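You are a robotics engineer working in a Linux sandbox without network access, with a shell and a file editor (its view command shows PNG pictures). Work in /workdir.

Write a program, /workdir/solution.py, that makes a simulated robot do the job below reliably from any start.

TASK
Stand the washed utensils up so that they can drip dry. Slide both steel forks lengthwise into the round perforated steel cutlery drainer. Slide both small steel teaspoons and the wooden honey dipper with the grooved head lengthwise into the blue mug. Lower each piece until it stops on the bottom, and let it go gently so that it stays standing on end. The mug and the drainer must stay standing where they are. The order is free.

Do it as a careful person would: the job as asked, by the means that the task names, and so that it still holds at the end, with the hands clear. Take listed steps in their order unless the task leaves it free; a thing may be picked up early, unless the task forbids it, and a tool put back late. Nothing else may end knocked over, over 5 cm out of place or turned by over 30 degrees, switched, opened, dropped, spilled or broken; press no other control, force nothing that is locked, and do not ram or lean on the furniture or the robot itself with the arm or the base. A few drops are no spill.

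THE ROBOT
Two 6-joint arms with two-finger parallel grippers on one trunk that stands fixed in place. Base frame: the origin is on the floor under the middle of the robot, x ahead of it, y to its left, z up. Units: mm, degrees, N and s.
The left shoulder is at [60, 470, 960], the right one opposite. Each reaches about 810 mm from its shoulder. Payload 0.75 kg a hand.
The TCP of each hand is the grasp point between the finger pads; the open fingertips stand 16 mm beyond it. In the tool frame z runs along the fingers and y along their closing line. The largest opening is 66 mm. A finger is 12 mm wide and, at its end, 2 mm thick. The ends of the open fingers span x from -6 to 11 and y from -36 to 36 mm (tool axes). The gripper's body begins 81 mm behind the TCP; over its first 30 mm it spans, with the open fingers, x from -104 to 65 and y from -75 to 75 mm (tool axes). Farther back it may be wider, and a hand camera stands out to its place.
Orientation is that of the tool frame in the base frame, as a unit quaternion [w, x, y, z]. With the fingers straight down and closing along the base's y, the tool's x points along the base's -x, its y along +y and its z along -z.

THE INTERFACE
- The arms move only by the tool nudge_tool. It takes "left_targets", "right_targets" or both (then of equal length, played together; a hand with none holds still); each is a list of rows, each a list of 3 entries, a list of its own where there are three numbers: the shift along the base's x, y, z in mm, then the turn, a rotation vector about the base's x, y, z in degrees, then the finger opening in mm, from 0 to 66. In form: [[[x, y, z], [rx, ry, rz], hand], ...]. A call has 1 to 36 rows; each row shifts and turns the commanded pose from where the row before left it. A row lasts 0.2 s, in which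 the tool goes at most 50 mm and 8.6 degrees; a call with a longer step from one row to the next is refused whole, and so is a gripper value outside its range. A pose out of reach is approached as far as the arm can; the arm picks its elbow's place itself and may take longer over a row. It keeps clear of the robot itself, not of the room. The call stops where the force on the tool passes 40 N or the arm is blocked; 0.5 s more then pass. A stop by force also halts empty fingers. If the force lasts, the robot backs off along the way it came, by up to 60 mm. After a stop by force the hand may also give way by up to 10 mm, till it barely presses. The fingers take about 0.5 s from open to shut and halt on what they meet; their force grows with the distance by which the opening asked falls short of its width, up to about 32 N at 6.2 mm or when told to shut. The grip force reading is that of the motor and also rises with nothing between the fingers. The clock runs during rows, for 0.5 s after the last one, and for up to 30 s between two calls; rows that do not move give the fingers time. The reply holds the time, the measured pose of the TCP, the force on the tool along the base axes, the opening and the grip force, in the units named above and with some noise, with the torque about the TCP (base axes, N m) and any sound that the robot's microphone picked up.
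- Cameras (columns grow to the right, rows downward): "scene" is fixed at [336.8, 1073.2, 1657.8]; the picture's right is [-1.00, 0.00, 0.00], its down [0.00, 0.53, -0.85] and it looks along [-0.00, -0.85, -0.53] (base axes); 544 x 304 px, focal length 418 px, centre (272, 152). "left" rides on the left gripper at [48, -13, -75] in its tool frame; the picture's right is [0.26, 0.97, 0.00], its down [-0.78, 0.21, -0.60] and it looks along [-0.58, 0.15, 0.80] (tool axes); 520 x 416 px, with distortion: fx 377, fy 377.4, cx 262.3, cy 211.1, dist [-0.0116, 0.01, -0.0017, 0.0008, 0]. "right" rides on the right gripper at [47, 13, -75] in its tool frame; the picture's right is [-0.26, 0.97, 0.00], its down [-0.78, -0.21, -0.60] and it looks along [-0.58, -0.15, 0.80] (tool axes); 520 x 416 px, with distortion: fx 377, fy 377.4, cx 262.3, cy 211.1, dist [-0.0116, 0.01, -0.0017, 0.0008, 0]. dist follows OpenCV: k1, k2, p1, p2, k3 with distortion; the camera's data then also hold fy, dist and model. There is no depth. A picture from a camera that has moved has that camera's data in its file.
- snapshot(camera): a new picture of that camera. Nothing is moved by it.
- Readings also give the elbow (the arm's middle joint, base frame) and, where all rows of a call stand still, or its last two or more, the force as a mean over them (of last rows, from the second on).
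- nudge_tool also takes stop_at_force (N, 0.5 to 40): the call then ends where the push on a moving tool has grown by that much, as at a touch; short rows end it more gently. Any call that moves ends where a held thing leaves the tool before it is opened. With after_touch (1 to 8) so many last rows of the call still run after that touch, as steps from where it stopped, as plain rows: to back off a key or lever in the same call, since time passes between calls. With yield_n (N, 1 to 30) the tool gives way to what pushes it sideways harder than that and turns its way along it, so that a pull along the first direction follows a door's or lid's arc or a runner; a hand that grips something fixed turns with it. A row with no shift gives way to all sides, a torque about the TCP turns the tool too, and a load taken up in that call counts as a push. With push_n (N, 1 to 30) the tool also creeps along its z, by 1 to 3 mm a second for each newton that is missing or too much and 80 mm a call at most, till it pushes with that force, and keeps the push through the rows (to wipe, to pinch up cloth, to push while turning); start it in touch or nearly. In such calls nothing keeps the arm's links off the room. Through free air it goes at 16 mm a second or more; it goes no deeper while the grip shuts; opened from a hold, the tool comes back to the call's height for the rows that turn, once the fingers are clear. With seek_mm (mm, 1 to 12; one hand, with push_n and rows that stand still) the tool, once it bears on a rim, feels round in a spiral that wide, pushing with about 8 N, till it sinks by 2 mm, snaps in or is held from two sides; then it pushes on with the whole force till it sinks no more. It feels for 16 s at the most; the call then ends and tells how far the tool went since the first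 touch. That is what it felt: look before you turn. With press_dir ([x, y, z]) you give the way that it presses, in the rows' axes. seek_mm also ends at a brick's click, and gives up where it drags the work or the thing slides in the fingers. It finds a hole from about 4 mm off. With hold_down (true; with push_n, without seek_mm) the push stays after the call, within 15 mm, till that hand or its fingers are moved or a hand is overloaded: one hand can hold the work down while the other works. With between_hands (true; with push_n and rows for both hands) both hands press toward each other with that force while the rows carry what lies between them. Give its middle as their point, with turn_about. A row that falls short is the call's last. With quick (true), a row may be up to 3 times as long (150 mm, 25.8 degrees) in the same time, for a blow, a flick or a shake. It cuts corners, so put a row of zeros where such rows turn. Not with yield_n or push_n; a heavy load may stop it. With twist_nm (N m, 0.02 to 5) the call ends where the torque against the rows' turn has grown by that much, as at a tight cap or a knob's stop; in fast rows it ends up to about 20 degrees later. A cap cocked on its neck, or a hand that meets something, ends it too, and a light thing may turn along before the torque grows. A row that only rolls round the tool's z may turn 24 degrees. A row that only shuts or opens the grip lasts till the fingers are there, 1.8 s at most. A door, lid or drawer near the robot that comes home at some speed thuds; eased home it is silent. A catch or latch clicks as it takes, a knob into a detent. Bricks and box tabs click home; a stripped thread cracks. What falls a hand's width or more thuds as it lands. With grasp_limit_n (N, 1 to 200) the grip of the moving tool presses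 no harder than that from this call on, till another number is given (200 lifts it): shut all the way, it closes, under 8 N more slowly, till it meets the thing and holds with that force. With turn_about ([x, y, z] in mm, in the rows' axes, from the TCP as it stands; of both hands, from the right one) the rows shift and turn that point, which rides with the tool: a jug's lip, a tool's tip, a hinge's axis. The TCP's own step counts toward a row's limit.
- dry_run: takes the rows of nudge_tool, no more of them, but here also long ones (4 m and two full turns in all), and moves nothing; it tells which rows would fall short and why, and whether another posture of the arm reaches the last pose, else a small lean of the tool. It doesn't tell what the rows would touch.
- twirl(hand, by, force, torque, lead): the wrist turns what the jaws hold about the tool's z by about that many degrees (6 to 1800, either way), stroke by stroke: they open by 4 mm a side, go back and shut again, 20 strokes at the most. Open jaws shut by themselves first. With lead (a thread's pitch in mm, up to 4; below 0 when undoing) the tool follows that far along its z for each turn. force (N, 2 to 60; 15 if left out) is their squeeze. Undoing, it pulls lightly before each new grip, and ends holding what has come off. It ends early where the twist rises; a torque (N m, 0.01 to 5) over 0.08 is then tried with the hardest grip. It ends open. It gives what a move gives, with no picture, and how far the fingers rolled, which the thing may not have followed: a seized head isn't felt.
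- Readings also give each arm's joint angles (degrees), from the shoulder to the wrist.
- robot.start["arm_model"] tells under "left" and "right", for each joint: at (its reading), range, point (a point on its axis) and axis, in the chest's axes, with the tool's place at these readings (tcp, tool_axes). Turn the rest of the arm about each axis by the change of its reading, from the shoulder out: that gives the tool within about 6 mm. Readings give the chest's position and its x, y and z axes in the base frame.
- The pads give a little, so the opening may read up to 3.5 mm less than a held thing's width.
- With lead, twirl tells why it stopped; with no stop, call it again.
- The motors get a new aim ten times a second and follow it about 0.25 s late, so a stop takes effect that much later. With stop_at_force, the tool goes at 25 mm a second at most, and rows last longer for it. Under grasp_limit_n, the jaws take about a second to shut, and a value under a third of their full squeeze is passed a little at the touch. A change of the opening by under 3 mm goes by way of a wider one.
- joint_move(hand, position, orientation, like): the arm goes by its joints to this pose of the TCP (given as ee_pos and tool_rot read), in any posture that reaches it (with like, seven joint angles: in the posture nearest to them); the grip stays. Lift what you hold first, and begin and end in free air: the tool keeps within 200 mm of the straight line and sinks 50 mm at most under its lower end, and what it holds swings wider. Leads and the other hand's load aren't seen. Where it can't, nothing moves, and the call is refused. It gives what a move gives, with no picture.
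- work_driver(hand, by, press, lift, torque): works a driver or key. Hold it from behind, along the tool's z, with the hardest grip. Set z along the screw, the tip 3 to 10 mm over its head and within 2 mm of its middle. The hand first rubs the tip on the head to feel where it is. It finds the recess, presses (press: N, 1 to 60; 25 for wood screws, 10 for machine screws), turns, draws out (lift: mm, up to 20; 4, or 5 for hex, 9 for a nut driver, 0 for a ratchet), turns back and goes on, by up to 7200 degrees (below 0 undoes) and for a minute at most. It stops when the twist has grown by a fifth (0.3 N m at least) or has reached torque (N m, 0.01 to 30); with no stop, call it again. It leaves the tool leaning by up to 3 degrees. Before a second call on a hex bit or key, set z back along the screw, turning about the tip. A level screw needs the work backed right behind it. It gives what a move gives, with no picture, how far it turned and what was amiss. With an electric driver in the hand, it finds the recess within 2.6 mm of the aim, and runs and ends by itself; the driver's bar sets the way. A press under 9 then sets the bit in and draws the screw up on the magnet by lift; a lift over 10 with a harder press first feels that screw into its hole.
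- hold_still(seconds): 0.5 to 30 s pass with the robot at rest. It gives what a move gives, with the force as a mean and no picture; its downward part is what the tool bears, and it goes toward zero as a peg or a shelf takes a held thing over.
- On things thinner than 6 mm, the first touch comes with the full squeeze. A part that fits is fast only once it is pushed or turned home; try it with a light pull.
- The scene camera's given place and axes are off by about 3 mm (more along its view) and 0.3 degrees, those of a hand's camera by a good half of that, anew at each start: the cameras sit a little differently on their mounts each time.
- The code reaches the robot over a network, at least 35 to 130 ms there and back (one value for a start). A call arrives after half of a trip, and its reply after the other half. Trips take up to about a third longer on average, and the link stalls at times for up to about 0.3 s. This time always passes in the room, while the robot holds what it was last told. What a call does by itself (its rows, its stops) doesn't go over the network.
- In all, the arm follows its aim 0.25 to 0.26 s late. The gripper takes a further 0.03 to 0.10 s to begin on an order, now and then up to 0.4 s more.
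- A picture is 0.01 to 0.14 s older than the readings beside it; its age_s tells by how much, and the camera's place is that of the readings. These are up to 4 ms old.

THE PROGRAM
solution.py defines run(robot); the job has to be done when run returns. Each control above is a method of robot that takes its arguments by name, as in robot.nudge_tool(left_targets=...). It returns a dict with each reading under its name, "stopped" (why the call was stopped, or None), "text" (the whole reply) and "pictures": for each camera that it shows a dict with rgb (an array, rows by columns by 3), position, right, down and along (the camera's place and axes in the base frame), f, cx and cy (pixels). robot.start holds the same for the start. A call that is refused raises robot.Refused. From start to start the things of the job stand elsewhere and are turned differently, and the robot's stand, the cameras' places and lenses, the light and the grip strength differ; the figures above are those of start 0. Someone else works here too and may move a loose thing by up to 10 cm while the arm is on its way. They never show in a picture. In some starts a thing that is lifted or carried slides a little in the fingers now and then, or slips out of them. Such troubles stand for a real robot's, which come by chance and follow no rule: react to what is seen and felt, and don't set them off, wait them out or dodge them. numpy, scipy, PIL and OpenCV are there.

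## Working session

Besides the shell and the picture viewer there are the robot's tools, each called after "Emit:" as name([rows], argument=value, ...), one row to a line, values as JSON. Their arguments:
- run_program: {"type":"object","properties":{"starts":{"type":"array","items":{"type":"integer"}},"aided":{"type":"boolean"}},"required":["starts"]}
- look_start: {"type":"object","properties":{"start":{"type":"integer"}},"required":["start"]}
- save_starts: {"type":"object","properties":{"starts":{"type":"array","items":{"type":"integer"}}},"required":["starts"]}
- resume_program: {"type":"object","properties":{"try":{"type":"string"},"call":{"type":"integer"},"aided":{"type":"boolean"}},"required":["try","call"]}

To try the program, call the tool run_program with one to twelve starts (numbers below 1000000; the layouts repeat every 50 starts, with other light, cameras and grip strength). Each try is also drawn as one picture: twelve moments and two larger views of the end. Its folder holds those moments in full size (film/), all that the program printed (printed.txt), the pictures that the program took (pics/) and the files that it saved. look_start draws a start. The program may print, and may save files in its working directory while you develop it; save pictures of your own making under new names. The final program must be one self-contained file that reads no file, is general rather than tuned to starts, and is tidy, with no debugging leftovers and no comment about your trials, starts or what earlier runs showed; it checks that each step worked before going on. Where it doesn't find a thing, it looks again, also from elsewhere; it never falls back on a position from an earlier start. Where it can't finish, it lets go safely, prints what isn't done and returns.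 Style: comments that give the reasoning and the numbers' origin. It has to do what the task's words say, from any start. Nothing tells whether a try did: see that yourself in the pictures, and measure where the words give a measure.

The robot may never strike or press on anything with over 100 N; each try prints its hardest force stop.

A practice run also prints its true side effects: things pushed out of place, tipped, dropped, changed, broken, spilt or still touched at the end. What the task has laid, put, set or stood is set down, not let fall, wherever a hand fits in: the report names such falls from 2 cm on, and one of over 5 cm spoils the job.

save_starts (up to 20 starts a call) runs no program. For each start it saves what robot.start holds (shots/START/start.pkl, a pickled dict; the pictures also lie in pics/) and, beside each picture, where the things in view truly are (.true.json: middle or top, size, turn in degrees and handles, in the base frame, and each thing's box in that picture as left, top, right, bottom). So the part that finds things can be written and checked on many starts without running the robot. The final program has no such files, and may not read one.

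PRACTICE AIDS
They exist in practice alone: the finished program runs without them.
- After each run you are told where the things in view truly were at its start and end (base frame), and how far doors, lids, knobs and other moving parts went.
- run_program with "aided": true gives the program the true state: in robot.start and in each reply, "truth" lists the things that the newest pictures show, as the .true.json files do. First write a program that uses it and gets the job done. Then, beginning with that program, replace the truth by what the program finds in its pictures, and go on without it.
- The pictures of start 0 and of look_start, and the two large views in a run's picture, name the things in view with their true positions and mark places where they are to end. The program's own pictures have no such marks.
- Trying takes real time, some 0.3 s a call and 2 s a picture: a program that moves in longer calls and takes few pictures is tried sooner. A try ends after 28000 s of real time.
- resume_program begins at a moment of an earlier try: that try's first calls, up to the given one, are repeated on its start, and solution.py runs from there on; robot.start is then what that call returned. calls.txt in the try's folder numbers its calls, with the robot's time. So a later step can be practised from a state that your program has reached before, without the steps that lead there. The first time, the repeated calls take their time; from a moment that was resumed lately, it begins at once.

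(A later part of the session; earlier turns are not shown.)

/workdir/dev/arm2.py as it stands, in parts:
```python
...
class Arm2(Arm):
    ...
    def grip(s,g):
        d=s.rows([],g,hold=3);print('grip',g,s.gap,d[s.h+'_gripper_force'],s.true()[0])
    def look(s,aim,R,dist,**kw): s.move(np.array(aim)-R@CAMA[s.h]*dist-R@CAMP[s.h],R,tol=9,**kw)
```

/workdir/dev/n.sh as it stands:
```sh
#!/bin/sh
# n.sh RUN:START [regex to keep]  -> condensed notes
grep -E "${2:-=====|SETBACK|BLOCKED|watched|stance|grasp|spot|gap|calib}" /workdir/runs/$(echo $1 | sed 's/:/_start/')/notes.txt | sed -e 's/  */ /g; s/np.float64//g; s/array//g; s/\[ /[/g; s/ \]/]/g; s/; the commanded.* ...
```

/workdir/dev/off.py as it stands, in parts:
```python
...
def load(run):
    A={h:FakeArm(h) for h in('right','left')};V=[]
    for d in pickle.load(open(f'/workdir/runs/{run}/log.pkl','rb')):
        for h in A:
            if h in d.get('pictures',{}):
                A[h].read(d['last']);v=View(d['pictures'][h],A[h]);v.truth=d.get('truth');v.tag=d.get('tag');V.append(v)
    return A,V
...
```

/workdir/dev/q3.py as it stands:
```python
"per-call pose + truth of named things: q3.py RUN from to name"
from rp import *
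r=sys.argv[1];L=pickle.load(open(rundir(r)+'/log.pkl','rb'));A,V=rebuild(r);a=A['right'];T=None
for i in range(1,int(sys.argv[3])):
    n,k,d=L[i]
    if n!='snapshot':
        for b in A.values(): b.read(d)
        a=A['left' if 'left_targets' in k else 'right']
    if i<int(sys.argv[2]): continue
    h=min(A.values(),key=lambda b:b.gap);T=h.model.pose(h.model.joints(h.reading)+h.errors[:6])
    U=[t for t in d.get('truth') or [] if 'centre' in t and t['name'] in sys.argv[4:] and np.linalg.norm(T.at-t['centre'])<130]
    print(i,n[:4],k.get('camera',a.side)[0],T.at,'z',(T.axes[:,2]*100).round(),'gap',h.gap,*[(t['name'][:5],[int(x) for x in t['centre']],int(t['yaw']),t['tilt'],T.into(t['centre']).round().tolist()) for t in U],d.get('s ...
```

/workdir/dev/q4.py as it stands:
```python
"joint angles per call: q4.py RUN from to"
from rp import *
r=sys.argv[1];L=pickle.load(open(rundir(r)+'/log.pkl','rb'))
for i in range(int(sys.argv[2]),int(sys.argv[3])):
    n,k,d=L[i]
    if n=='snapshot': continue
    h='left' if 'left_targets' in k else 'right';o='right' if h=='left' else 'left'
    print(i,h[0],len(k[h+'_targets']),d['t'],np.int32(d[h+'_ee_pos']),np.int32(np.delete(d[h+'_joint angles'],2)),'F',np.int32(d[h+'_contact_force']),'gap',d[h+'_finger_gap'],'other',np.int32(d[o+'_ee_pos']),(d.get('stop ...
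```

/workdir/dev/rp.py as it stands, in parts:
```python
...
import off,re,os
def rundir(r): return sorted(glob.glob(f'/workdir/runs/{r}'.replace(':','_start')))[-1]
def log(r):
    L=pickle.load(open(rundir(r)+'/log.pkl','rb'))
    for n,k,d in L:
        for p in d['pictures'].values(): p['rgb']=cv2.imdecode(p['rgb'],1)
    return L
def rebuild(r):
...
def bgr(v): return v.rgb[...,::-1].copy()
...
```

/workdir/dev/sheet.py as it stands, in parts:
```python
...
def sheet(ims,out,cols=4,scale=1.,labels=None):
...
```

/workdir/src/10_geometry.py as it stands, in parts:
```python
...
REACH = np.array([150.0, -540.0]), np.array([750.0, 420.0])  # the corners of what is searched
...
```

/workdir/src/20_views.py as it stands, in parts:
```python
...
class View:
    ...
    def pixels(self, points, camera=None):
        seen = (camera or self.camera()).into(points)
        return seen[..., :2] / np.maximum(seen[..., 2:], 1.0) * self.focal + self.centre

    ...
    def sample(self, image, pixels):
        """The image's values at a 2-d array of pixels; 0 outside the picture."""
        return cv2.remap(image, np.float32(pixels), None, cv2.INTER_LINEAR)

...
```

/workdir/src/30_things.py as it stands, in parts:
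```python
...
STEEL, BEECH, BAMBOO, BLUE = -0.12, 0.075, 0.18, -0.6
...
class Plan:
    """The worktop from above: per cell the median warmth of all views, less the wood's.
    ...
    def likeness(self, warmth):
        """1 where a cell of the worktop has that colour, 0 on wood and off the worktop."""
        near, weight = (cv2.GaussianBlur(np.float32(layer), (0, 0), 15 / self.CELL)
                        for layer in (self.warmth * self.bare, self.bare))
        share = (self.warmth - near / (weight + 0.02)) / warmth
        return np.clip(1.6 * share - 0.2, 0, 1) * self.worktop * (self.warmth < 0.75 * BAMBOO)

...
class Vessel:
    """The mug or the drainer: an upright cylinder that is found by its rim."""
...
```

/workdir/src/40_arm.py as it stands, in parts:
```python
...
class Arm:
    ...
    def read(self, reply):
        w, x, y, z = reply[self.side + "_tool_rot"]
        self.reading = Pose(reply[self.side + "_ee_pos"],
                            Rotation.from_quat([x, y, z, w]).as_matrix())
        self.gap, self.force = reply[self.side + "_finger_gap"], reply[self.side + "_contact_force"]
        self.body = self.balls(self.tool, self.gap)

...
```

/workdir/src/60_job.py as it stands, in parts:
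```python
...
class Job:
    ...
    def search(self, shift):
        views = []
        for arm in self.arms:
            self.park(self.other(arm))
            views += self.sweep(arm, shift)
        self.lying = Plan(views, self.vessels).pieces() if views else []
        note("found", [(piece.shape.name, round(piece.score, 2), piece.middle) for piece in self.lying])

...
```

Emit:
run_program(starts=[21,23,20,26,27,28,29,30], aided=true)

```text
start 21: the program ran to its end; ended at 817 s after 401 calls; force stops 0; side effects: none; picture: runs/020_start21/film.png
truly, at the start (base frame, mm): fork middle [345.0, -330.0, 911.0], turned -90.0 degrees; fork middle [414.0, -335.0, 911.0], turned 93.0 degrees; teaspoon middle [332.0, 130.0, 907.0], turned 77.0 degrees; small spoon middle [409.0, 184.0, 902.0], turned 0.0 degrees; honey dipper middle [469.0, -278.0, 909.0], turned 0.0 degrees; mug middle [358.0, -102.0, 947.0], turned 121.0 degrees; black plate middle [519.0, -29.0, 1168.0], turned -80.0 degrees; drinking glass middle [591.0, 63.0, 1034.0], turned -10.0 degrees; drinking glass middle [555.0, -103.0, 1034.0], turned -89.0 degrees; deep bowl middle [620.0, -12.0, 1158.0], turned -77.0 degrees; drinking glass middle [623.0, -91.0, 1034.0], turned -69.0 degrees; bamboo dish rack middle [651.0, -6.0, 1021.0], turned -80.0 degrees; cutlery drainer middle [610.0, -229.0, 967.0], turned -72.0 degrees; flowered plate middle [667.0, -3.0, 1183.0], turned -77.0 degrees; grey-rimmed plate middle [695.0, 6.0, 1158.0], turned -78.0 degrees; dish cloth middle [617.0, -364.0, 910.0], its own corners [[516.0, -320.0, 903.0], [524.0, -418.0, 912.0], [714.0, -380.0, 919.0], [712.0, -334.0, 903.0]], 39% lying open
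truly, at the end (base frame, mm): fork middle [584.0, -260.0, 998.0], turned 48.0 degrees; fork middle [568.0, -211.0, 1001.0], turned -9.0 degrees; teaspoon middle [393.0, -124.0, 974.0], turned 150.0 degrees; small spoon middle [361.0, -143.0, 972.0], turned -10.0 degrees; honey dipper middle [352.0, -93.0, 984.0], turned -66.0 degrees; mug middle [358.0, -102.0, 947.0], turned 122.0 degrees; dish cloth middle [616.0, -364.0, 910.0], its own corners [[516.0, -320.0, 903.0], [525.0, -419.0, 912.0], [714.0, -380.0, 919.0], [712.0, -334.0, 903.0]], 39% lying open; drinking glass middle [555.0, -103.0, 1034.0], turned -89.0 degrees; cutlery drainer middle [610.0, -229.0, 967.0], turned -72.0 degrees; black plate middle [519.0, -29.0, 1168.0], turned -80.0 degrees
All five pieces were stood up.

start 23: the program ran to its end; ended at 1276 s after 718 calls; force stops 0; side effects: teaspoon was dropped, not set down; picture: runs/020_start23/film.png
truly, at the start (base frame, mm): fork middle [295.0, -280.0, 911.0], turned -90.0 degrees; fork middle [355.0, -280.0, 911.0], turned -90.0 degrees; teaspoon middle [361.0, 62.0, 907.0], turned -105.0 degrees; small spoon middle [359.0, 234.0, 902.0], turned 0.0 degrees; honey dipper middle [419.0, -228.0, 909.0], turned 0.0 degrees; mug middle [332.0, -109.0, 947.0], turned -1.0 degrees; cutlery drainer middle [532.0, -190.0, 967.0], turned -175.0 degrees; drinking glass middle [505.0, -53.0, 1034.0], turned -89.0 degrees; black plate middle [469.0, 21.0, 1168.0], turned -80.0 degrees; dish cloth middle [567.0, -314.0, 910.0], its own corners [[466.0, -270.0, 903.0], [474.0, -368.0, 912.0], [664.0, -330.0, 919.0], [662.0, -284.0, 903.0]], 39% lying open; drinking glass middle [573.0, -41.0, 1034.0], turned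 -69.0 degrees; nylon fork middle [649.0, -164.0, 998.0], turned -21.0 degrees; deep nylon spoon middle [687.0, -148.0, 1021.0], turned -61.0 degrees; deep bowl middle [570.0, 38.0, 1158.0], turned -77.0 degrees; utensil pot middle [659.0, -138.0, 963.0], turned -90.0 degrees; drinking glass middle [642.0, -29.0, 1034.0], turned -51.0 degrees
truly, at the end (base frame, mm): fork middle [500.0, -222.0, 1000.0], turned 47.0 degrees; fork middle [559.0, -222.0, 998.0], turned 123.0 degrees; teaspoon middle [399.0, -136.0, 908.0], turned 11.0 degrees; small spoon middle [311.0, -138.0, 974.0], turned -3.0 degrees; honey dipper middle [328.0, -84.0, 985.0], turned -69.0 degrees; mug middle [332.0, -109.0, 947.0], turned -1.0 degrees; black plate middle [469.0, 21.0, 1168.0], turned -80.0 degrees; dish cloth middle [565.0, -320.0, 910.0], its own corners [[467.0, -274.0, 903.0], [472.0, -372.0, 914.0], [662.0, -340.0, 918.0], [662.0, -289.0, 903.0]], 39% lying open; cutlery drainer middle [532.0, -190.0, 967.0], turned -174.0 degrees; deep bowl middle [570.0, 38.0, 1158.0], turned -77.0 degrees; drinking glass middle [505.0, -53.0, 1034.0], turned -89.0 degrees; tap spout middle [649.0, -656.0, 1189.0], turned to 0.0 degrees (shut -15.0, open 50.0); nylon fork middle [649.0, -164.0, 998.0], turned -21.0 degrees; flowered plate middle [617.0, 47.0, 1183.0], turned -77.0 degrees
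truly, parts that move: tap spout turns from -15 (shut) to 50 (open) degrees: 0 at the start, 0 to 0 on the way, 0 at the end; pan cupboard door turns from 0 (shut) to 92 (open) degrees: 0 at the start, 0 to 0 on the way, 0 at the end
Setback: the fingers shut to 0 mm on a handle of 11 mm.
Setback: the teaspoon is no longer where it was seen.
Setback: the left arm was stopped: stopped in row 9 (left hand): the held thing left the tool; the commanded pose is now the measured one.
Setback: the honey dipper is no longer where it was seen.
Not done: a teaspoon is not standing in the mug.

start 20: the program ran to its end; ended at 869 s after 467 calls; force stops 0; side effects: black fork was pushed out of place; picture: runs/020_start20/film.png
truly, at the start (base frame, mm): fork middle [352.0, -252.0, 911.0], turned 87.0 degrees; fork middle [420.0, -291.0, 911.0], turned 91.0 degrees; teaspoon middle [351.0, 132.0, 907.0], turned 179.0 degrees; small spoon middle [409.0, 234.0, 902.0], turned 0.0 degrees; honey dipper middle [469.0, -228.0, 909.0], turned 0.0 degrees; mug middle [352.0, -72.0, 947.0], turned 51.0 degrees; black plate middle [519.0, 21.0, 1168.0], turned -80.0 degrees; drinking glass middle [555.0, -53.0, 1034.0], turned -89.0 degrees; drinking glass middle [591.0, 113.0, 1034.0], turned -10.0 degrees; deep bowl middle [620.0, 38.0, 1158.0], turned -77.0 degrees; drinking glass middle [623.0, -41.0, 1034.0], turned -69.0 degrees; cutlery drainer middle [610.0, -179.0, 967.0], turned -72.0 degrees; bamboo dish rack middle [651.0, 44.0, 1021.0], turned -80.0 degrees; dish cloth middle [617.0, -314.0, 910.0], its own corners [[516.0, -270.0, 903.0], [524.0, -368.0, 912.0], [714.0, -330.0, 919.0], [712.0, -284.0, 903.0]], 39% lying open; flowered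 plate middle [667.0, 47.0, 1183.0], turned -77.0 degrees; nylon fork middle [699.0, -164.0, 998.0], turned -21.0 degrees
truly, at the end (base frame, mm): fork middle [619.0, -178.0, 983.0], turned -172.0 degrees; fork middle [640.0, -183.0, 994.0], turned -178.0 degrees; teaspoon middle [370.0, -94.0, 976.0], turned 158.0 degrees; mug top [341.0, -86.0, 907.0], turned 52.0 degrees; small spoon middle [345.0, -96.0, 962.0], turned 8.0 degrees; honey dipper middle [311.0, -86.0, 985.0], turned -70.0 degrees; mug middle [352.0, -72.0, 947.0], turned 52.0 degrees; black plate middle [519.0, 21.0, 1168.0], turned -80.0 degrees; drinking glass middle [591.0, 113.0, 1034.0], turned -10.0 degrees; dish cloth middle [617.0, -314.0, 910.0], its own corners [[516.0, -270.0, 903.0], [524.0, -368.0, 912.0], [714.0, -330.0, 919.0], [712.0, -284.0, 903.0]], 39% lying open; cutlery drainer middle [610.0, -179.0, 967.0], turned -71.0 degrees
Setback: the right arm was stopped: stopped in row 11 (right hand): the held thing left the tool; the commanded pose is now the measured one.
All five pieces were stood up.

start 26: the program ran to its end; ended at 778 s after 414 calls; force stops 0; side effects: none; picture: runs/020_start26/film.png
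truly, at the start (base frame, mm): fork middle [362.0, -266.0, 911.0], turned -95.0 degrees; fork middle [421.0, -288.0, 911.0], turned 91.0 degrees; teaspoon middle [340.0, 160.0, 907.0], turned -90.0 degrees; small spoon middle [409.0, 234.0, 902.0], turned 0.0 degrees; honey dipper middle [469.0, -228.0, 909.0], turned 0.0 degrees; mug middle [354.0, -79.0, 947.0], turned 132.0 degrees; black plate middle [519.0, 21.0, 1168.0], turned -80.0 degrees; drinking glass middle [555.0, -53.0, 1034.0], turned -89.0 degrees; drinking glass middle [591.0, 113.0, 1034.0], turned -10.0 degrees; deep bowl middle [620.0, 38.0, 1158.0], turned -77.0 degrees; drinking glass middle [623.0, -41.0, 1034.0], turned -69.0 degrees; cutlery drainer middle [610.0, -179.0, 967.0], turned -72.0 degrees; bamboo dish rack middle [651.0, 44.0, 1021.0], turned -80.0 degrees; flowered plate middle [667.0, 47.0, 1183.0], turned -77.0 degrees; dish cloth middle [617.0, -314.0, 910.0], its own corners [[516.0, -270.0, 903.0], [524.0, -368.0, 912.0], [714.0, -330.0, 919.0], [712.0, -284.0, 903.0]], 39% lying open; drinking glass middle [692.0, -29.0, 1034.0], turned -51.0 degrees
truly, at the end (base frame, mm): fork middle [582.0, -210.0, 998.0], turned 48.0 degrees; fork middle [575.0, -159.0, 998.0], turned -18.0 degrees; teaspoon middle [339.0, -95.0, 973.0], turned 10.0 degrees; mug top [366.0, -92.0, 907.0], turned 132.0 degrees; small spoon middle [372.0, -120.0, 974.0], turned 14.0 degrees; honey dipper middle [391.0, -78.0, 985.0], turned 19.0 degrees; mug middle [354.0, -79.0, 947.0], turned 132.0 degrees; black plate middle [519.0, 21.0, 1168.0], turned -80.0 degrees; drinking glass middle [591.0, 113.0, 1034.0], turned -10.0 degrees; dish cloth middle [616.0, -314.0, 910.0], its own corners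 [[516.0, -270.0, 903.0], [525.0, -370.0, 911.0], [714.0, -329.0, 919.0], [712.0, -284.0, 903.0]], 39% lying open; cutlery drainer middle [610.0, -179.0, 967.0], turned -72.0 degrees
All five pieces were stood up.

start 27: the program ran to its end; ended at 662 s after 352 calls; force stops 0; side effects: none; picture: runs/020_start27/film.png
truly, at the start (base frame, mm): fork middle [395.0, -280.0, 911.0], turned -90.0 degrees; fork middle [449.0, -249.0, 911.0], turned -88.0 degrees; teaspoon middle [394.0, 143.0, 907.0], turned -89.0 degrees; small spoon middle [459.0, 234.0, 902.0], turned 0.0 degrees; honey dipper middle [519.0, -228.0, 909.0], turned 0.0 degrees; mug middle [407.0, -53.0, 947.0], turned -39.0 degrees; black plate middle [569.0, 21.0, 1168.0], turned -80.0 degrees; drinking glass middle [605.0, -53.0, 1034.0], turned -89.0 degrees; drinking glass middle [641.0, 113.0, 1034.0], turned -10.0 degrees; deep bowl middle [670.0, 38.0, 1158.0], turned -77.0 degrees; drinking glass middle [673.0, -41.0, 1034.0], turned -69.0 degrees; bamboo dish rack middle [701.0, 44.0, 1021.0], turned -80.0 degrees; cutlery drainer middle [660.0, -179.0, 967.0], turned -72.0 degrees; flowered plate middle [717.0, 47.0, 1183.0], turned -77.0 degrees
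truly, at the end (base frame, mm): fork middle [648.0, -222.0, 1000.0], turned 77.0 degrees; fork middle [619.0, -193.0, 1000.0], turned 29.0 degrees; teaspoon middle [411.0, -41.0, 969.0], turned 157.0 degrees; small spoon middle [398.0, -65.0, 972.0], turned 47.0 degrees; honey dipper middle [364.0, -47.0, 985.0], turned 3.0 degrees; black plate middle [569.0, 21.0, 1168.0], turned -80.0 degrees; mug middle [407.0, -53.0, 947.0], turned -39.0 degrees
All five pieces were stood up.

start 28: the program ran to its end; ended at 1033 s after 602 calls; force stops 0; side effects: none; picture: runs/020_start28/film.png
truly, at the start (base frame, mm): fork middle [345.0, -280.0, 911.0], turned -90.0 degrees; fork middle [399.0, -234.0, 911.0], turned -94.0 degrees; teaspoon middle [333.0, 146.0, 907.0], turned -110.0 degrees; small spoon middle [409.0, 234.0, 902.0], turned 0.0 degrees; honey dipper middle [469.0, -228.0, 909.0], turned 0.0 degrees; mug middle [368.0, -56.0, 947.0], turned 164.0 degrees; black plate middle [519.0, 21.0, 1168.0], turned -80.0 degrees; drinking glass middle [555.0, -53.0, 1034.0], turned -89.0 degrees; drinking glass middle [591.0, 113.0, 1034.0], turned -10.0 degrees; cutlery drainer middle [610.0, -179.0, 967.0], turned -72.0 degrees; deep bowl middle [620.0, 38.0, 1158.0], turned -77.0 degrees; drinking glass middle [623.0, -41.0, 1034.0], turned -69.0 degrees; bamboo dish rack middle [651.0, 44.0, 1021.0], turned -80.0 degrees; dish cloth middle [617.0, -314.0, 910.0], its own corners [[516.0, -270.0, 903.0], [524.0, -367.0, 912.0], [714.0, -330.0, 919.0], [712.0, -284.0, 903.0]], 39% lying open; flowered plate middle [667.0, 47.0, 1183.0], turned -77.0 degrees; nylon fork middle [700.0, -164.0, 998.0], turned -21.0 degrees
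truly, at the end (base frame, mm): fork middle [583.0, -212.0, 999.0], turned 48.0 degrees; fork middle [622.0, -218.0, 997.0], turned 98.0 degrees; teaspoon middle [410.0, -60.0, 974.0], turned -177.0 degrees; small spoon middle [372.0, -88.0, 976.0], turned -5.0 degrees; honey dipper middle [368.0, -38.0, 985.0], turned -67.0 degrees; black plate middle [519.0, 21.0, 1168.0], turned -80.0 degrees; drinking glass middle [591.0, 113.0, 1034.0], turned -10.0 degrees; mug middle [368.0, -56.0, 947.0], turned 164.0 degrees; dish cloth middle [614.0, -318.0, 910.0], its own corners [[515.0, -274.0, 903.0], [522.0, -374.0, 913.0], [712.0, -330.0, 919.0], [709.0, -283.0, 903.0]], 39% lying open
Setback: the fork is no longer where it was seen.
Setback: the right arm was stopped: stopped in row 10 (right hand): the held thing left the tool; the commanded pose is now the measured one.
Setback: the right arm was stopped: stopped in row 10 (right hand): the held thing left the tool; the commanded pose is now the measured one.
All five pieces were stood up.

start 29: the program ran to its end; ended at 693 s after 365 calls; force stops 0; side effects: none; picture: runs/020_start29/film.png
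truly, at the start (base frame, mm): fork middle [310.0, -295.0, 911.0], turned -92.0 degrees; fork middle [355.0, -280.0, 911.0], turned -90.0 degrees; teaspoon middle [281.0, 191.0, 907.0], turned -107.0 degrees; small spoon middle [359.0, 234.0, 902.0], turned 0.0 degrees; honey dipper middle [419.0, -228.0, 909.0], turned 0.0 degrees; black plate middle [469.0, 21.0, 1168.0], turned -80.0 degrees; mug middle [334.0, -98.0, 947.0], turned 175.0 degrees; drinking glass middle [505.0, -53.0, 1034.0], turned -89.0 degrees; drinking glass middle [541.0, 113.0, 1034.0], turned -10.0 degrees; deep bowl middle [570.0, 38.0, 1158.0], turned -77.0 degrees; drinking glass middle [573.0, -41.0, 1034.0], turned -69.0 degrees; bamboo dish rack middle [601.0, 44.0, 1021.0], turned -80.0 degrees; flowered plate middle [617.0, 47.0, 1183.0], turned -77.0 degrees; cutlery drainer middle [560.0, -179.0, 967.0], turned -72.0 degrees; drinking glass middle [642.0, -28.0, 1034.0], turned -51.0 degrees; dish cloth middle [567.0, -314.0, 910.0], its own corners [[466.0, -270.0, 903.0], [474.0, -367.0, 912.0], [664.0, -330.0, 919.0], [662.0, -284.0, 903.0]], 39% lying open
truly, at the end (base frame, mm): fork middle [535.0, -216.0, 1000.0], turned 44.0 degrees; fork middle [577.0, -223.0, 1000.0], turned 98.0 degrees; teaspoon middle [377.0, -91.0, 973.0], turned 178.0 degrees; small spoon middle [353.0, -126.0, 972.0], turned -3.0 degrees; honey dipper middle [326.0, -88.0, 985.0], turned -28.0 degrees; dish cloth middle [560.0, -328.0, 910.0], its own corners [[459.0, -289.0, 903.0], [471.0, -388.0, 913.0], [659.0, -335.0, 919.0], [654.0, -287.0, 903.0]], 38% lying open; black plate middle [469.0, 21.0, 1168.0], turned -80.0 degrees; mug middle [335.0, -98.0, 947.0], turned 177.0 degrees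; cutlery drainer middle [562.0, -180.0, 967.0], turned -73.0 degrees; deep bowl middle [570.0, 38.0, 1158.0], turned -77.0 degrees; drinking glass middle [505.0, -53.0, 1034.0], turned -89.0 degrees; tap spout middle [649.0, -656.0, 1189.0], turned to 0.0 degrees (shut -15.0, open 50.0); flowered plate middle [617.0, 47.0, 1183.0], turned -77.0 degrees
truly, parts that move: tap spout turns from -15 (shut) to 50 (open) degrees: 0 at the start, 0 to 0 on the way, 0 at the end
All five pieces were stood up.

start 30: the program ran to its end; ended at 915 s after 535 calls; force stops 0; side effects: none; picture: runs/020_start30/film.png
truly, at the start (base frame, mm): fork middle [393.0, -291.0, 911.0], turned -81.0 degrees; fork middle [455.0, -280.0, 911.0], turned -90.0 degrees; teaspoon middle [380.0, 144.0, 907.0], turned 110.0 degrees; mug top [398.0, -84.0, 907.0], turned -52.0 degrees; small spoon middle [459.0, 234.0, 902.0], turned 0.0 degrees; honey dipper middle [519.0, -228.0, 909.0], turned 0.0 degrees; mug middle [409.0, -98.0, 947.0], turned -52.0 degrees; black plate middle [569.0, 21.0, 1168.0], turned -80.0 degrees; drinking glass middle [605.0, -53.0, 1034.0], turned -89.0 degrees; cutlery drainer middle [660.0, -179.0, 967.0], turned -72.0 degrees; drinking glass middle [641.0, 113.0, 1034.0], turned -10.0 degrees; dish cloth middle [667.0, -314.0, 910.0], its own corners [[566.0, -270.0, 903.0], [574.0, -367.0, 912.0], [764.0, -330.0, 919.0], [762.0, -284.0, 903.0]], 39% lying open; drinking glass middle [673.0, -41.0, 1034.0], turned -69.0 degrees; deep bowl middle [670.0, 38.0, 1158.0], turned -77.0 degrees; nylon fork middle [750.0, -164.0, 998.0], turned -21.0 degrees; bamboo dish rack middle [701.0, 44.0, 1021.0], turned -80.0 degrees
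truly, at the end (base frame, mm): fork middle [630.0, -208.0, 998.0], turned 46.0 degrees; fork middle [680.0, -213.0, 1002.0], turned 89.0 degrees; teaspoon middle [381.0, -85.0, 967.0], turned 53.0 degrees; mug top [398.0, -84.0, 907.0], turned -52.0 degrees; small spoon middle [402.0, -114.0, 975.0], turned 4.0 degrees; honey dipper middle [426.0, -80.0, 985.0], turned -8.0 degrees; mug middle [409.0, -98.0, 947.0], turned -52.0 degrees; black plate middle [569.0, 21.0, 1168.0], turned -80.0 degrees; drinking glass middle [641.0, 113.0, 1034.0], turned -10.0 degrees
Setback: the left arm was stopped: stopped in row 15 (left hand): the held thing left the tool; the commanded pose is now the measured one.
All five pieces were stood up.
```

```bash
cd /workdir/dev; for s in 20 23 28 29 30; do ./n.sh 020:$s 'SETBACK' 90; python3 ev.py 020:$s | cut -c1-120 | grep -v "MOVED \(small\|teasp\|fork\|honey\)"; done; ./n.sh 020:20 'stance|watched|sink|inspected|looked' 170 | awk -F'[][]' '$2<200'
```

```text
[111] SETBACK the right arm was stopped: stopped in row 11 (right hand): the held thing le
020_start20
   111 214.1 stopped in row 11 (right hand): the held thing left the tool; the commanded pose is now the measured one
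   189 378.1 in hand fork [-78.1  -1.5   4.8] -> [-74.7  -1.3   3.6] gap 10.6
   196 386.1 MOVED cutlery drainer 4 [ 608. -180.  970.] -71.0 2 hands [122, 659]
   199 389.8 MOVED nylon fork 18 [ 715. -157.  993.] 22.0 24 hands [199, 692]
   324 609.8 in hand teaspoon [-55.5  -3.1   9.1] -> [-53.5  -2.4  12.2] gap 8.2
   390 714.6 in hand honey dipper [-54.8  -1.9   7.9] -> [-54.7   1.4   8.3] gap 6.9
   421 781.6 in hand honey dipper [-56.   -1.    3.5] -> [-53.1   0.    4.4] gap 10.9
[136] SETBACK the fingers shut to 0 mm on a handle of 11 mm 0.0
[276] SETBACK the teaspoon is no longer where it was seen 30.4
[339] SETBACK the left arm was stopped: stopped in row 9 (left hand): the held thing left 
[433] SETBACK the honey dipper is no longer where it was seen 29.6
020_start23
   114 200.8 in hand fork [-70.4   0.4  12.4] -> [-69.3  -0.    9.6] gap 10.4
   339 594.3 stopped in row 9 (left hand): the held thing left the tool; the commanded pose is now the measured one
   537 933.5 in hand honey dipper [-65.7   3.    7.2] -> [-64.8   4.1   9.2] gap 10.7
   603 1071.8 MOVED dish cloth 6 [ 565. -320.  910.] None None hands [313, 787]
[47] SETBACK the fork is no longer where it was seen 30.1
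[108] SETBACK the right arm was stopped: stopped in row 10 (right hand): the held thing le
[387] SETBACK the right arm was stopped: stopped in row 10 (right hand): the held thing le
020_start28
   108 176.2 stopped in row 10 (right hand): the held thing left the tool; the commanded pose is now the measured one
   315 557.2 in hand honey dipper [-59.8  -2.5   6.4] -> [-63.1  -2.3   6.8] gap 6.8
   387 666.4 stopped in row 10 (right hand): the held thing left the tool; the commanded pose is now the measured one
   595 1014.4 MOVED dish cloth 5 [ 614. -318.  910.] None None hands [160, 798]
020_start29
   146 271.8 MOVED dish cloth 16 [ 560. -328.  910.] None None hands [157, 792]
[197] SETBACK the left arm was stopped: stopped in row 15 (left hand): the held thing left
020_start30
   197 355.1 stopped in row 15 (left hand): the held thing left the tool; the commanded pose is now the measured one
   381 657.0 in hand teaspoon [-50.9   4.5  12.5] -> [-50.8   3.8   9. ] gap 8.0
   478 816.9 in hand honey dipper [-56.3  -4.2   4.9] -> [-59.6  -4.2   4.9] gap 6.6
[41] looked right [-9.7 -52.9 187.9] 0.25
[43] looked right [-82.1 -18. 225.2] 0.12
[43] inspected drainer [608.9 -181.5 1031.5] None []
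[54] sink [10.8 8.7 5.9 4.1 2.5 2.4 2.4] [0.6 -1.5 2.4] 6.6
[57] stance -1 0 180 0 15 [-15.3 0. 0.] 35.25 509.92 16.24 38.14 1.17
[57] stance 1 48 180 0 15 [-10.2 -11.3 0.] 35.25 498.24 20.63 28.09 1.27
[58] stance -1.0 0 180 0 15 [-15.3 0. 0.] 35.25 509.92 16.24 38.14 0.77
[62] looked left [-257.3 174.1 111.1] 0.17
[66] looked left [-323.3 149.5 223.7] 0.17
[70] watched 2 [-0.6 -1. 0.] 0.22 [-3.7 -0. 2.]
[70] stance -1.0 0 180 0 15 [-15.3 0. 0.] 35.25 509.92 15.42 38.85 0.1
[85] sink [12. 9.3 6.9 4.3 3.2 2.9 2.6] [-0.7 -0.6 2.6] 5.62
[91] looked right [-45.8 -51.7 233.9] 0.12
[93] looked right [2.1 -114.9 169.6] 0.12
[95] looked right [-159.3 -25.9 190.] 0.06
[95] inspected drainer [609. -181.7 1031.7] None [('fork', 0.18, ([-37.7, 3.4, -35.4]))]
[106] sink [10.6 8.6 6.1 3.2 1.6 1.5 1.5] [-0.4 -1.1 1.5] 5.86
[110] stance -1 12 210 8 12 [-10.4 -18.8 0.] 23.12 5.77 17.88 19.66 2.78
[110] stance 1 84 180 0 15 [-1.6 -15.2 0.] 35.25 8.72 20.78 20.84 1.34
[153] looked right [-9.7 -52.2 186.7] 0.25
[155] looked right [-81.7 -18.8 226.2] 0.12
[155] inspected drainer [609.4 -181.3 1031.7] None [('fork', 0.28, ([-39.4, 2.2, -35.6]))]
[165] sink [11.3 9.3 6.1 4.1 3.5 3.7] [1.3 -0.2 3.7] 4.93
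[169] stance -1 0 210 8 19 [-2.6 -9.6 0.] 29.7 7.37 14.3 35.55 2.53
[169] stance 1 84 180 8 15 [5.4 -15.4 0.] 30.95 5.16 20.78 16.8 2.21
[170] stance -1.0 0 210 8 19 [-2.6 -9.6 0.] 29.7 7.37 14.3 35.55 1.96
[174] looked left [-236.3 173.2 147.8] 0.17
[178] looked left [-405.9 140.1 54.7] 0.08
[182] watched 2 [4.7 -4. 0.] 0.26 [-2.7 0. -2.2]
[182] stance -1.0 0 210 8 19 [-2.6 -9.6 0.] 29.7 7.37 14.9 36.04 1.49
[197] sink [13.3 11.1 6.6 4.3 3.1 2.9 2.5] [-1.6 -0.4 2.5] 4.22
```

```bash
cd /workdir/dev; python3 q3.py 020:20 186 203 fork | cut -c1-190;  python3 q4.py 020:20 193 202 | cut -c1-95; python3 q3.py 020:20 84 90 fork | cut -c1-190; python3 rp.py 020:20 3 .7 91-95 203-208
```

```text
186 nudg r [ 539.4 -215.9 1203.9] z [92. -4. 38.] gap 10.6 ('fork', [574, -202, 1136], 24, 111, [-77.0, -2.0, 5.0]) 
187 nudg r [ 540.1 -215.7 1191.6] z [92. -4. 38.] gap 10.6 ('fork', [574, -202, 1123], 24, 111, [-78.0, -2.0, 5.0]) 
188 nudg r [ 539.9 -216.5 1176.1] z [92. -4. 38.] gap 10.6 ('fork', [574, -203, 1107], 24, 111, [-78.0, -1.0, 5.0]) 
189 nudg r [ 539.3 -216.2 1109.5] z [92. -4. 38.] gap 10.6 ('fork', [566, -178, 1000], 0, 109, [-116.0, -19.0, -18.0]) ('fork', [571, -203, 1043], 24, 111, [-75.0, -1.0, 4.0]) 
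190 nudg r [ 540.2 -215.4 1088. ] z [92. -4. 38.] gap 10.6 ('fork', [566, -178, 1000], -1, 109, [-96.0, -22.0, -11.0]) ('fork', [572, -202, 1021], 24, 111, [-75.0, -2.0, 3.0]) 
191 nudg r [ 539.6 -215.7 1077.2] z [92. -4. 38.] gap 10.6 ('fork', [565, -179, 1000], 0, 109, [-86.0, -23.0, -8.0]) ('fork', [572, -202, 1011], 24, 111, [-75.0, -2.0, 4.0]) 
192 nudg r [ 539.1 -215.9 1075. ] z [92. -4. 38.] gap 10.6 ('fork', [564, -179, 1000], 1, 109, [-84.0, -24.0, -7.0]) ('fork', [571, -202, 1008], 23, 111, [-75.0, -2.0, 4.0]) 
193 nudg r [ 539.8 -215.5 1070.5] z [93. -4. 38.] gap 10.6 ('fork', [563, -180, 1000], 2, 110, [-79.0, -23.0, -6.0]) ('fork', [572, -202, 1004], 24, 111, [-75.0, -2.0, 4.0]) 
194 nudg r [ 539.9 -215.7 1068.2] z [92. -4. 38.] gap 10.6 ('fork', [563, -180, 1000], 2, 110, [-77.0, -24.0, -6.0]) ('fork', [572, -202, 1002], 24, 111, [-75.0, -2.0, 4.0]) 
195 nudg r [ 539.5 -215.9 1067.1] z [92. -4. 38.] gap 10.6 ('fork', [562, -180, 1000], 3, 110, [-75.0, -24.0, -6.0]) ('fork', [572, -202, 1001], 24, 111, [-75.0, -2.0, 4.0]) 
196 nudg r [ 539.1 -216.  1066.9] z [92. -4. 38.] gap 10.6 ('fork', [562, -180, 1000], 3, 110, [-75.0, -24.0, -6.0]) ('fork', [572, -202, 1001], 24, 111, [-75.0, -2.0, 4.0]) 
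197 nudg r [ 538.7 -215.8 1066.5] z [92. -4. 39.] gap 10.6 ('fork', [562, -180, 1000], 3, 110, [-75.0, -24.0, -6.0]) ('fork', [572, -202, 1000], 23, 111, [-75.0, -2.0, 4.0]) 
198 nudg r [ 538.7 -215.6 1066.4] z [92. -4. 39.] gap 10.6 ('fork', [562, -180, 1000], 3, 110, [-75.0, -24.0, -6.0]) ('fork', [572, -202, 1000], 23, 111, [-75.0, -2.0, 4.0]) 
199 nudg r [ 539.7 -215.2 1064.5] z [92. -4. 38.] gap 14.9 ('fork', [619, -178, 983], -172, 58, [-110.0, -22.0, 41.0]) ('fork', [640, -183, 994], -178, 71, [-107.0, -18.0, 65.0]) 
200 nudg r [ 539.6 -215.3 1064.1] z [92. -4. 38.] gap 23.8 ('fork', [619, -178, 983], -172, 58, [-110.0, -22.0, 41.0]) ('fork', [640, -183, 994], -178, 71, [-107.0, -19.0, 65.0]) 
201 nudg r [ 503.6 -213.8 1067.3] z [93. -4. 38.] gap 23.8 
202 nudg r [ 583.2 -206.4 1202.2] z [ 74.  20. -64.] gap 65.7 
193 r 2 383.1 [ 530 -189 1066] [  43   25  110 -142   75  -21] F [-1 -2  6] gap 10.6 other [ 29
194 r 2 384.1 [ 530 -189 1064] [  43   25  110 -142   76  -20] F [ 0 -1  5] gap 10.6 other [ 29
195 r 2 385.1 [ 530 -189 1063] [  43   25  110 -142   76  -20] F [0 0 7] gap 10.6 other [ 297  
196 r 2 386.1 [ 529 -189 1063] [  43   25  110 -142   77  -20] F [1 0 7] gap 10.6 other [ 297  
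197 r 2 387.1 [ 529 -189 1062] [  43   25  110 -142   77  -20] F [-1 -2  9] gap 10.6 other [ 29
198 r 3 388.4 [ 529 -189 1062] [  43   25  110 -142   77  -20] F [0 0 2] gap 10.6 other [ 297  
199 r 3 389.8 [ 530 -188 1060] [  43   25  110 -142   76  -20] F [0 0 1] gap 14.9 other [ 297  
200 r 3 391.2 [ 530 -189 1060] [  43   25  110 -142   76  -20] F [1 2 1] gap 23.8 other [ 297  
201 r 6 393.0 [ 494 -188 1064] [  47   22  116 -139   80  -20] F [11  9 -7] gap 23.8 other [ 29
84 nudg r [ 535.7 -181.2 1071.5] z [94. -0. 34.] gap 10.6 ('fork', [567, -179, 1000], 1, 109, [-78.0, -2.0, 5.0]) 
85 nudg r [ 535.4 -181.  1071.1] z [94. -0. 34.] gap 10.6 ('fork', [567, -179, 1000], 1, 109, [-78.0, -2.0, 5.0]) 
86 nudg r [ 535.3 -180.8 1071.1] z [94. -0. 35.] gap 10.6 ('fork', [566, -179, 999], 0, 109, [-78.0, -2.0, 4.0]) 
87 nudg r [ 536.  -180.5 1069. ] z [94. -0. 34.] gap 14.9 ('fork', [566, -179, 1000], 0, 109, [-75.0, -2.0, 5.0]) 
88 nudg r [ 536.  -180.6 1068.7] z [94. -0. 33.] gap 23.8 ('fork', [566, -179, 1000], 0, 109, [-75.0, -2.0, 5.0]) 
89 nudg r [ 499.9 -179.8 1073.1] z [94. -0. 34.] gap 23.8 ('fork', [566, -179, 1000], 0, 109, [-91.0, -1.0, 38.0]) 
```

View /workdir/v/a.png

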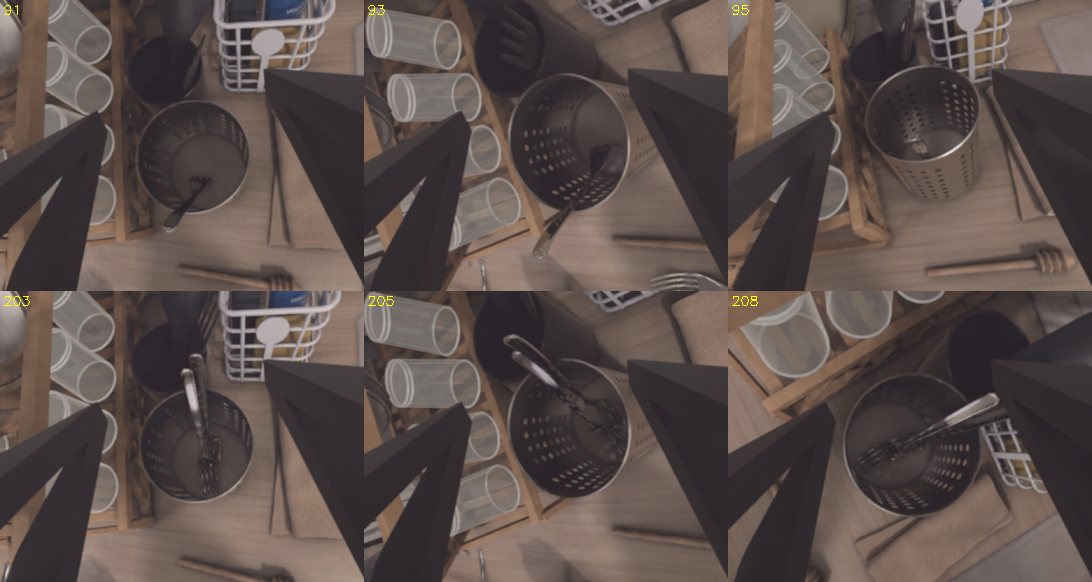

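```bash
cd /workdir/dev; cat > q6.py <<'E'
"truth of a named thing per call when it changes: q6.py RUN from to NAME"
from rp import *
L=pickle.load(open(rundir(sys.argv[1])+'/log.pkl','rb'));last=None
for i in range(int(sys.argv[2]),min(len(L),int(sys.argv[3]))):
    U=[([int(x) for x in t['centre']],t.get('yaw'),t.get('tilt')) for t in L[i][2].get('truth') or [] if t['name']==sys.argv[4] and 'centre' in t]
    if U and U!=last: print(i,*U);last=U
E
python3 q6.py 020:20 180 204 'cutlery drainer'; python3 - <<'E'
from rp import *
L=pickle.load(open(rundir('020:20')+'/log.pkl','rb'));S={}
for l in L[:190]:
    for t in l[2].get('truth') or []:
        if 'centre' in t and t['centre'][0]>600 and -420<t['centre'][1]<-60: S[t['name']]=t
for t in S.values(): print(t['name'],t['centre'],t.get('size'),t.get('yaw'),t.get('tilt'))
E
```

```text
180 ([610, -179, 967], -72.0, 0)
191 ([610, -179, 968], -72.0, 1)
192 ([609, -180, 969], -72.0, 1)
194 ([608, -180, 969], -72.0, 2)
195 ([608, -180, 969], -71.0, 2)
196 ([608, -180, 970], -71.0, 2)
197 ([608, -180, 969], -71.0, 2)
199 ([610, -179, 967], -71.0, 0)
cutlery drainer [610.0, -179.0, 967.0] [114.0, 114.0, 135.0] -72.0 0
dish cloth [617.0, -314.0, 910.0] None None None
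nylon fork [699.0, -164.0, 998.0] [36.0, 5.0, 194.0] -21.0 15
utensil pot [709.0, -138.0, 963.0] [90.0, 88.0, 125.0] -90.0 0
deep nylon spoon [737.0, -148.0, 1021.0] [72.0, 19.0, 255.0] -61.0 26
lid [806.0, -270.0, 1109.0] [28.0, 28.0, 16.0] -30.0 0
sponge [755.0, -264.0, 962.0] None None None
washing-up liquid bottle [806.0, -270.0, 1015.0] [48.0, 48.0, 198.0] -30.0 0
wire caddy [784.0, -250.0, 982.0] [109.0, 109.0, 164.0] -90.0 0
```

```bash
cd /workdir/dev; ./n.sh 020:23 'found' 420 | tail -4 | sed 's/\.[0-9]\([],]\)/\1/g'; ./n.sh 020:23 '=====|grasp|refit|sink|gap|tap' 120 | awk -F'[][]' '$2>118 && $2<137'; python3 q4.py 020:23 131 138 | cut -c1-90; python3 q4.py 020:23 337 341 | cut -c1-90; ./n.sh 020:29 'stance' 110 | sed -n '4p;8p'; cat > pv.py <<'E'
"plan of the search that ended at a call: pv.py RUN call [x y]"
from rp import *
r=sys.argv[1];A,V=rebuild(r);c=int(sys.argv[2]);W=[v for i,v in V.items() if c-38<=i<=c];off.note=lambda*a:0
N=open(rundir(r)+'/notes.txt').read();ve=[Vessel("drainer",57,135,132,[]),Vessel("mug",38,95,90,[])]
for v in ve: v.rim=np.array(re.search('inspected '+v.name+r' \[(.*?)\]',N)[1].split(),float)
P=Plan(W,ve);im=cv2.applyColorMap(np.uint8(np.clip((P.warmth+.3)/.6,0,1)*255),cv2.COLORMAP_TURBO);g=lambda m:cv2.cvtColor(np.uint8(np.clip(m,0,1)*255),cv2.COLOR_GRAY2BGR)
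p=np.array([float(sys.argv[3]),float(sys.argv[4]),906]);i,j=np.int32((p[:2]-REACH[0])/2)
ims=[cv2.resize(m[i-75:i+75,j-75:j+75][::-1,::-1],None,fx=2,fy=2) for m in(im,g(P.worktop*.3+P.likeness(STEEL)*.7),g(abs(P.edges)*4))]
for v in W:
    q=v.pixels(p[None])
    if v.sample(v.free,q[None])[0,0]>.5: ims.append(cv2.getRectSubPix(bgr(v),(300,300),tuple(map(float,q[0]))))
sheet(ims[:12],'/workdir/v/a.png',4,1)
E
python3 pv.py 020:23 $(grep found ../runs/020_start23/notes.txt | tail -3 | head -1 | sed 's/^\[\([0-9]*\)\].*/\1/') 399 -136
```

```text
[472] found [('fork', (0.43), ([350, -282, 906])), ('honey dipper', (0.41), ([431, -270, 908]))]
[641] found []
[679] found []
[717] found []
[125] ===== fork right [350.5 -282.9 906.6] 0.43
[125] grasp fork 20 -5 0 11.93 2.04
[127] refit 0.4 [0.8 -1.9 0.]
[129] refit 0.44 [0.7 -0. 0.]
[132] sink [11.1 10.8 10.5] [2.4 0. 10.5] 4.41
[136] gap 0.0 10.76
131 r 2 229.0 [ 355 -203  927] [ 39   8 105   6  60 125] F [ 2  1 10] gap 29.9 other [ 296
132 r 2 230.0 [ 356 -202  927] [ 39   8 105   6  60 125] F [ 2  0 11] gap 29.9 other [ 296
133 r 3 231.3 [ 355 -203  926] [ 39   8 105   6  60 125] F [0 0 7] gap 29.9 other [ 296  3
134 r 3 232.5 [ 354 -203  926] [ 39   8 105   6  60 125] F [-2 -1  3] gap 29.9 other [ 296
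135 r 3 233.8 [ 353 -204  926] [ 39   8 105   6  61 125] F [-4 -2  0] gap 29.9 other [ 296
136 r 3 235.2 [ 353 -204  926] [ 39   8 105   6  61 125] F [-5 -4  0] gap 0.0 other [ 296 
137 r 3 236.7 [ 353 -204  926] [ 39   8 105   6  61 125] F [-5 -3  0] gap 23.9 other [ 296
337 l 3 583.9 [315 132 915] [ 53  17  94  -1  68 -67] F [-8 10  0] gap 7.8 other [ 304 -40
338 l 15 591.0 [ 372   76 1070] [ 75  27  86 -88  90 -66] F [ 0 -4  4] gap 1.6 other [ 304
339 l 9 594.3 [ 343 -105 1175] [ 78  31  54 -74  55 -95] F [ 0  7 -4] gap 0.0 other [ 304 
340 l 3 596.2 [ 343 -105 1175] [ 78  31  54 -73  55 -95] F [-1  5 -3] gap 23.9 other [ 304
[72] stance 1.0 48 180 0 15 [-10.2 -11.3 0.] 35.25 498.24 19.94 25.22 0.1
[125] stance 1.0 72 210 8 12 [11.1 -18.4 0.] 23.12 3.01 11.37 35.53 3.18
```

View /workdir/v/a.png

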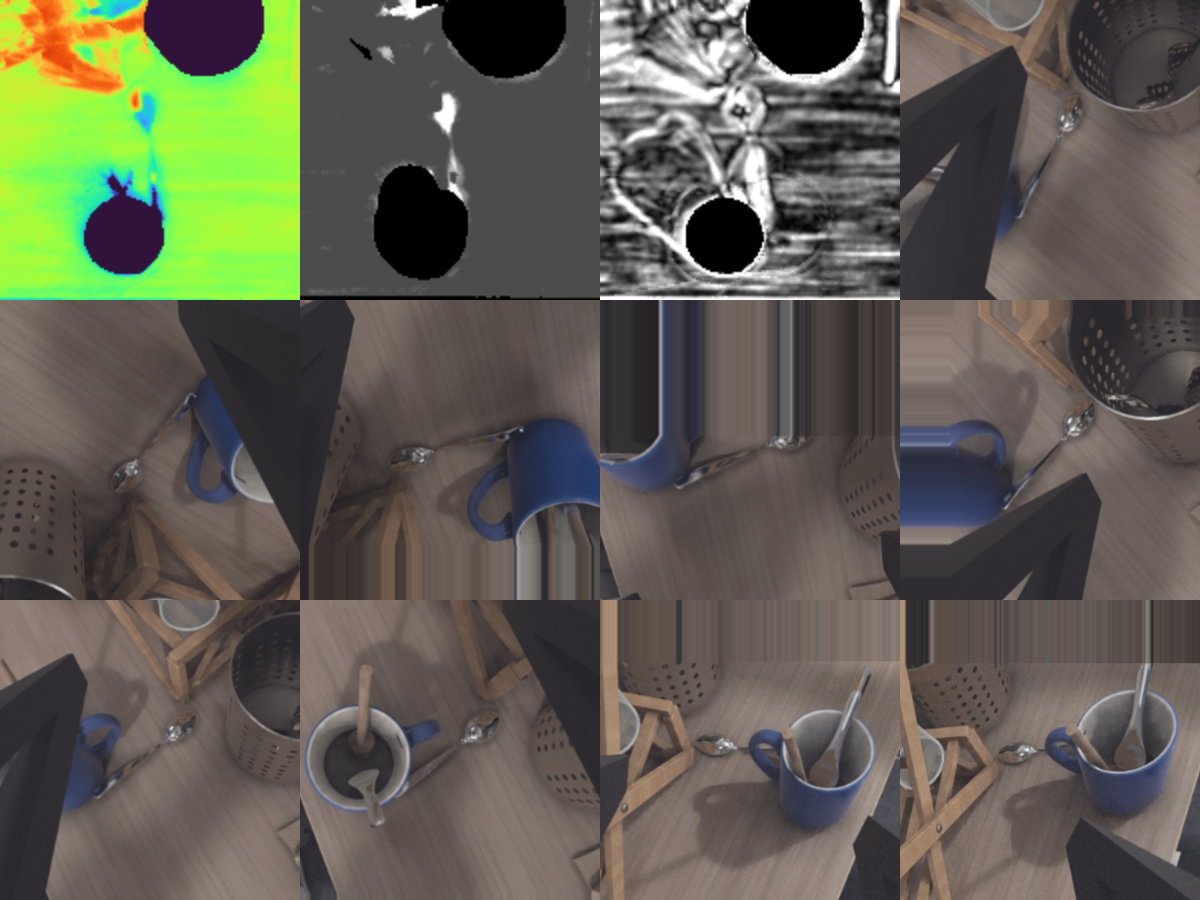

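```bash
cd /workdir/dev; python3 q4.py 020:23 126 131 | cut -c1-90; ./n.sh 020:23 'grasp|sink|gap|raising|spot' 120 | awk -F'[][]' '$2>320 && $2<340'; cat > sl.py <<'E'
"gap after grip / after raising / slips, per end grip"
from rp import *
R=[r[14:] for a in sys.argv[1:] for r in sorted(glob.glob('/workdir/runs/'+a.replace(':','_start')+'*' * (':' not in a)))];n=Counter()
for r in R:
    L=pickle.load(open(rundir(r)+'/log.pkl','rb'));N=open(rundir(r)+'/notes.txt').read()
    for m in re.finditer(r'\[(\d+)\] gap ([\d.]+) ([\d.]+)\n\[\d+\] stance',N):
        i=int(m[1]);h='left' if 'left_targets' in L[i][1] else 'right';G=[];ev=''
        for j in range(i,len(L)):
            if L[j][0]=='snapshot': continue
            d=L[j][2];t=L[j][1].get(h+'_targets')
            if t and t[0][2]>0: break
            G.append(d[h+'_finger_gap'])
            if d['stopped']: ev='SLIP +%d %s of %d z %d'%(j-i,d['stopped'][11:17],len(t or []),d[h+'_ee_pos'][2]);break
        g=re.findall(r'grasp (.*)',N[:m.start()])[-1];n[m[3]]+=1
        if ev or min(G)<G[0]-1.5: print(r,i,h[0],g[:26],m[3],'F',L[i][2][h+'_gripper_force'],G[:4],ev)
print(n)
E
python3 sl.py 017 019 020
```

```text
126 r 11 224.7 [ 347 -203  968] [ 39   5 101   6  68 125] F [2 1 5] gap 29.9 other [ 296  
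128 r 5 226.5 [ 352 -202  938] [ 40   8 104   5  63 125] F [1 1 6] gap 29.9 other [ 296  3
130 r 3 227.9 [ 354 -203  927] [ 39   8 105   6  61 125] F [0 1 6] gap 29.9 other [ 296  3
[323] grasp teaspoon 14 0 0 19.88 0.0
[334] sink [11.2 8.4 7.2 3. 1.6 0.7 0.7] [0.3 0.5 0.7] 4.48
[337] gap 7.8 8.45
[337] raising -1 0 40 1 [126.6 59.7 -3.2] 47.99
[337] raising 1 200 -40 2 [86.6 59.7 -3.2] 375.68
017_start12 221 l teaspoon 14 0 -4 16.8 0.17 8.45 F 32.6 [8.1, 8.1, 8.1, 8.1] SLIP +12 row 4  of 4 z 1172
017_start14 283 r honey dipper 22 0 20 17.24 7.4 F 33.3 [6.6, 6.6, 6.6, 6.6] SLIP +24 row 2  of 2 z 1048
019_start17 159 r fork 20 0 0 81.41 0.0 10.76 F 32.9 [10.7, 0.0] SLIP +1 row 9  of 15 z 1013
019_start19 58 r fork 20 -5 0 12.11 1.96 10.76 F 30.1 [10.6, 0.0] SLIP +1 row 8  of 21 z 981
019_start21 110 r fork 20 0 0 85.1 0.0 10.76 F 33.1 [10.5, 10.5, 10.5, 10.5] SLIP +20 row 8  of 13 z 1182
020_start20 110 r fork 20 0 0 86.0 0.0 10.76 F 25.3 [10.6, 0.0] SLIP +1 row 11 of 19 z 1024
020_start23 337 l teaspoon 14 0 0 19.88 0.0 8.45 F 32.9 [7.8, 1.6, 0.0] SLIP +2 row 9  of 9 z 1175
020_start28 107 r fork 28 -5 0 12.19 2.93 10.63 F 21.6 [10.1, 0.0] SLIP +1 row 10 of 15 z 1034
020_start28 386 r fork 20 0 0 19.76 0.0 10.76 F 20.8 [10.8, 0.0] SLIP +1 row 10 of 16 z 1027
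020_start30 196 l teaspoon 14 0 0 28.61 0.0 8.45 F 32.8 [8.0, 0.0] SLIP +1 row 15 of 15 z 1050
Counter({'10.76': 46, '7.4': 22, '8.45': 20, '8.7': 18, '8.76': 4, '10.63': 4})
```

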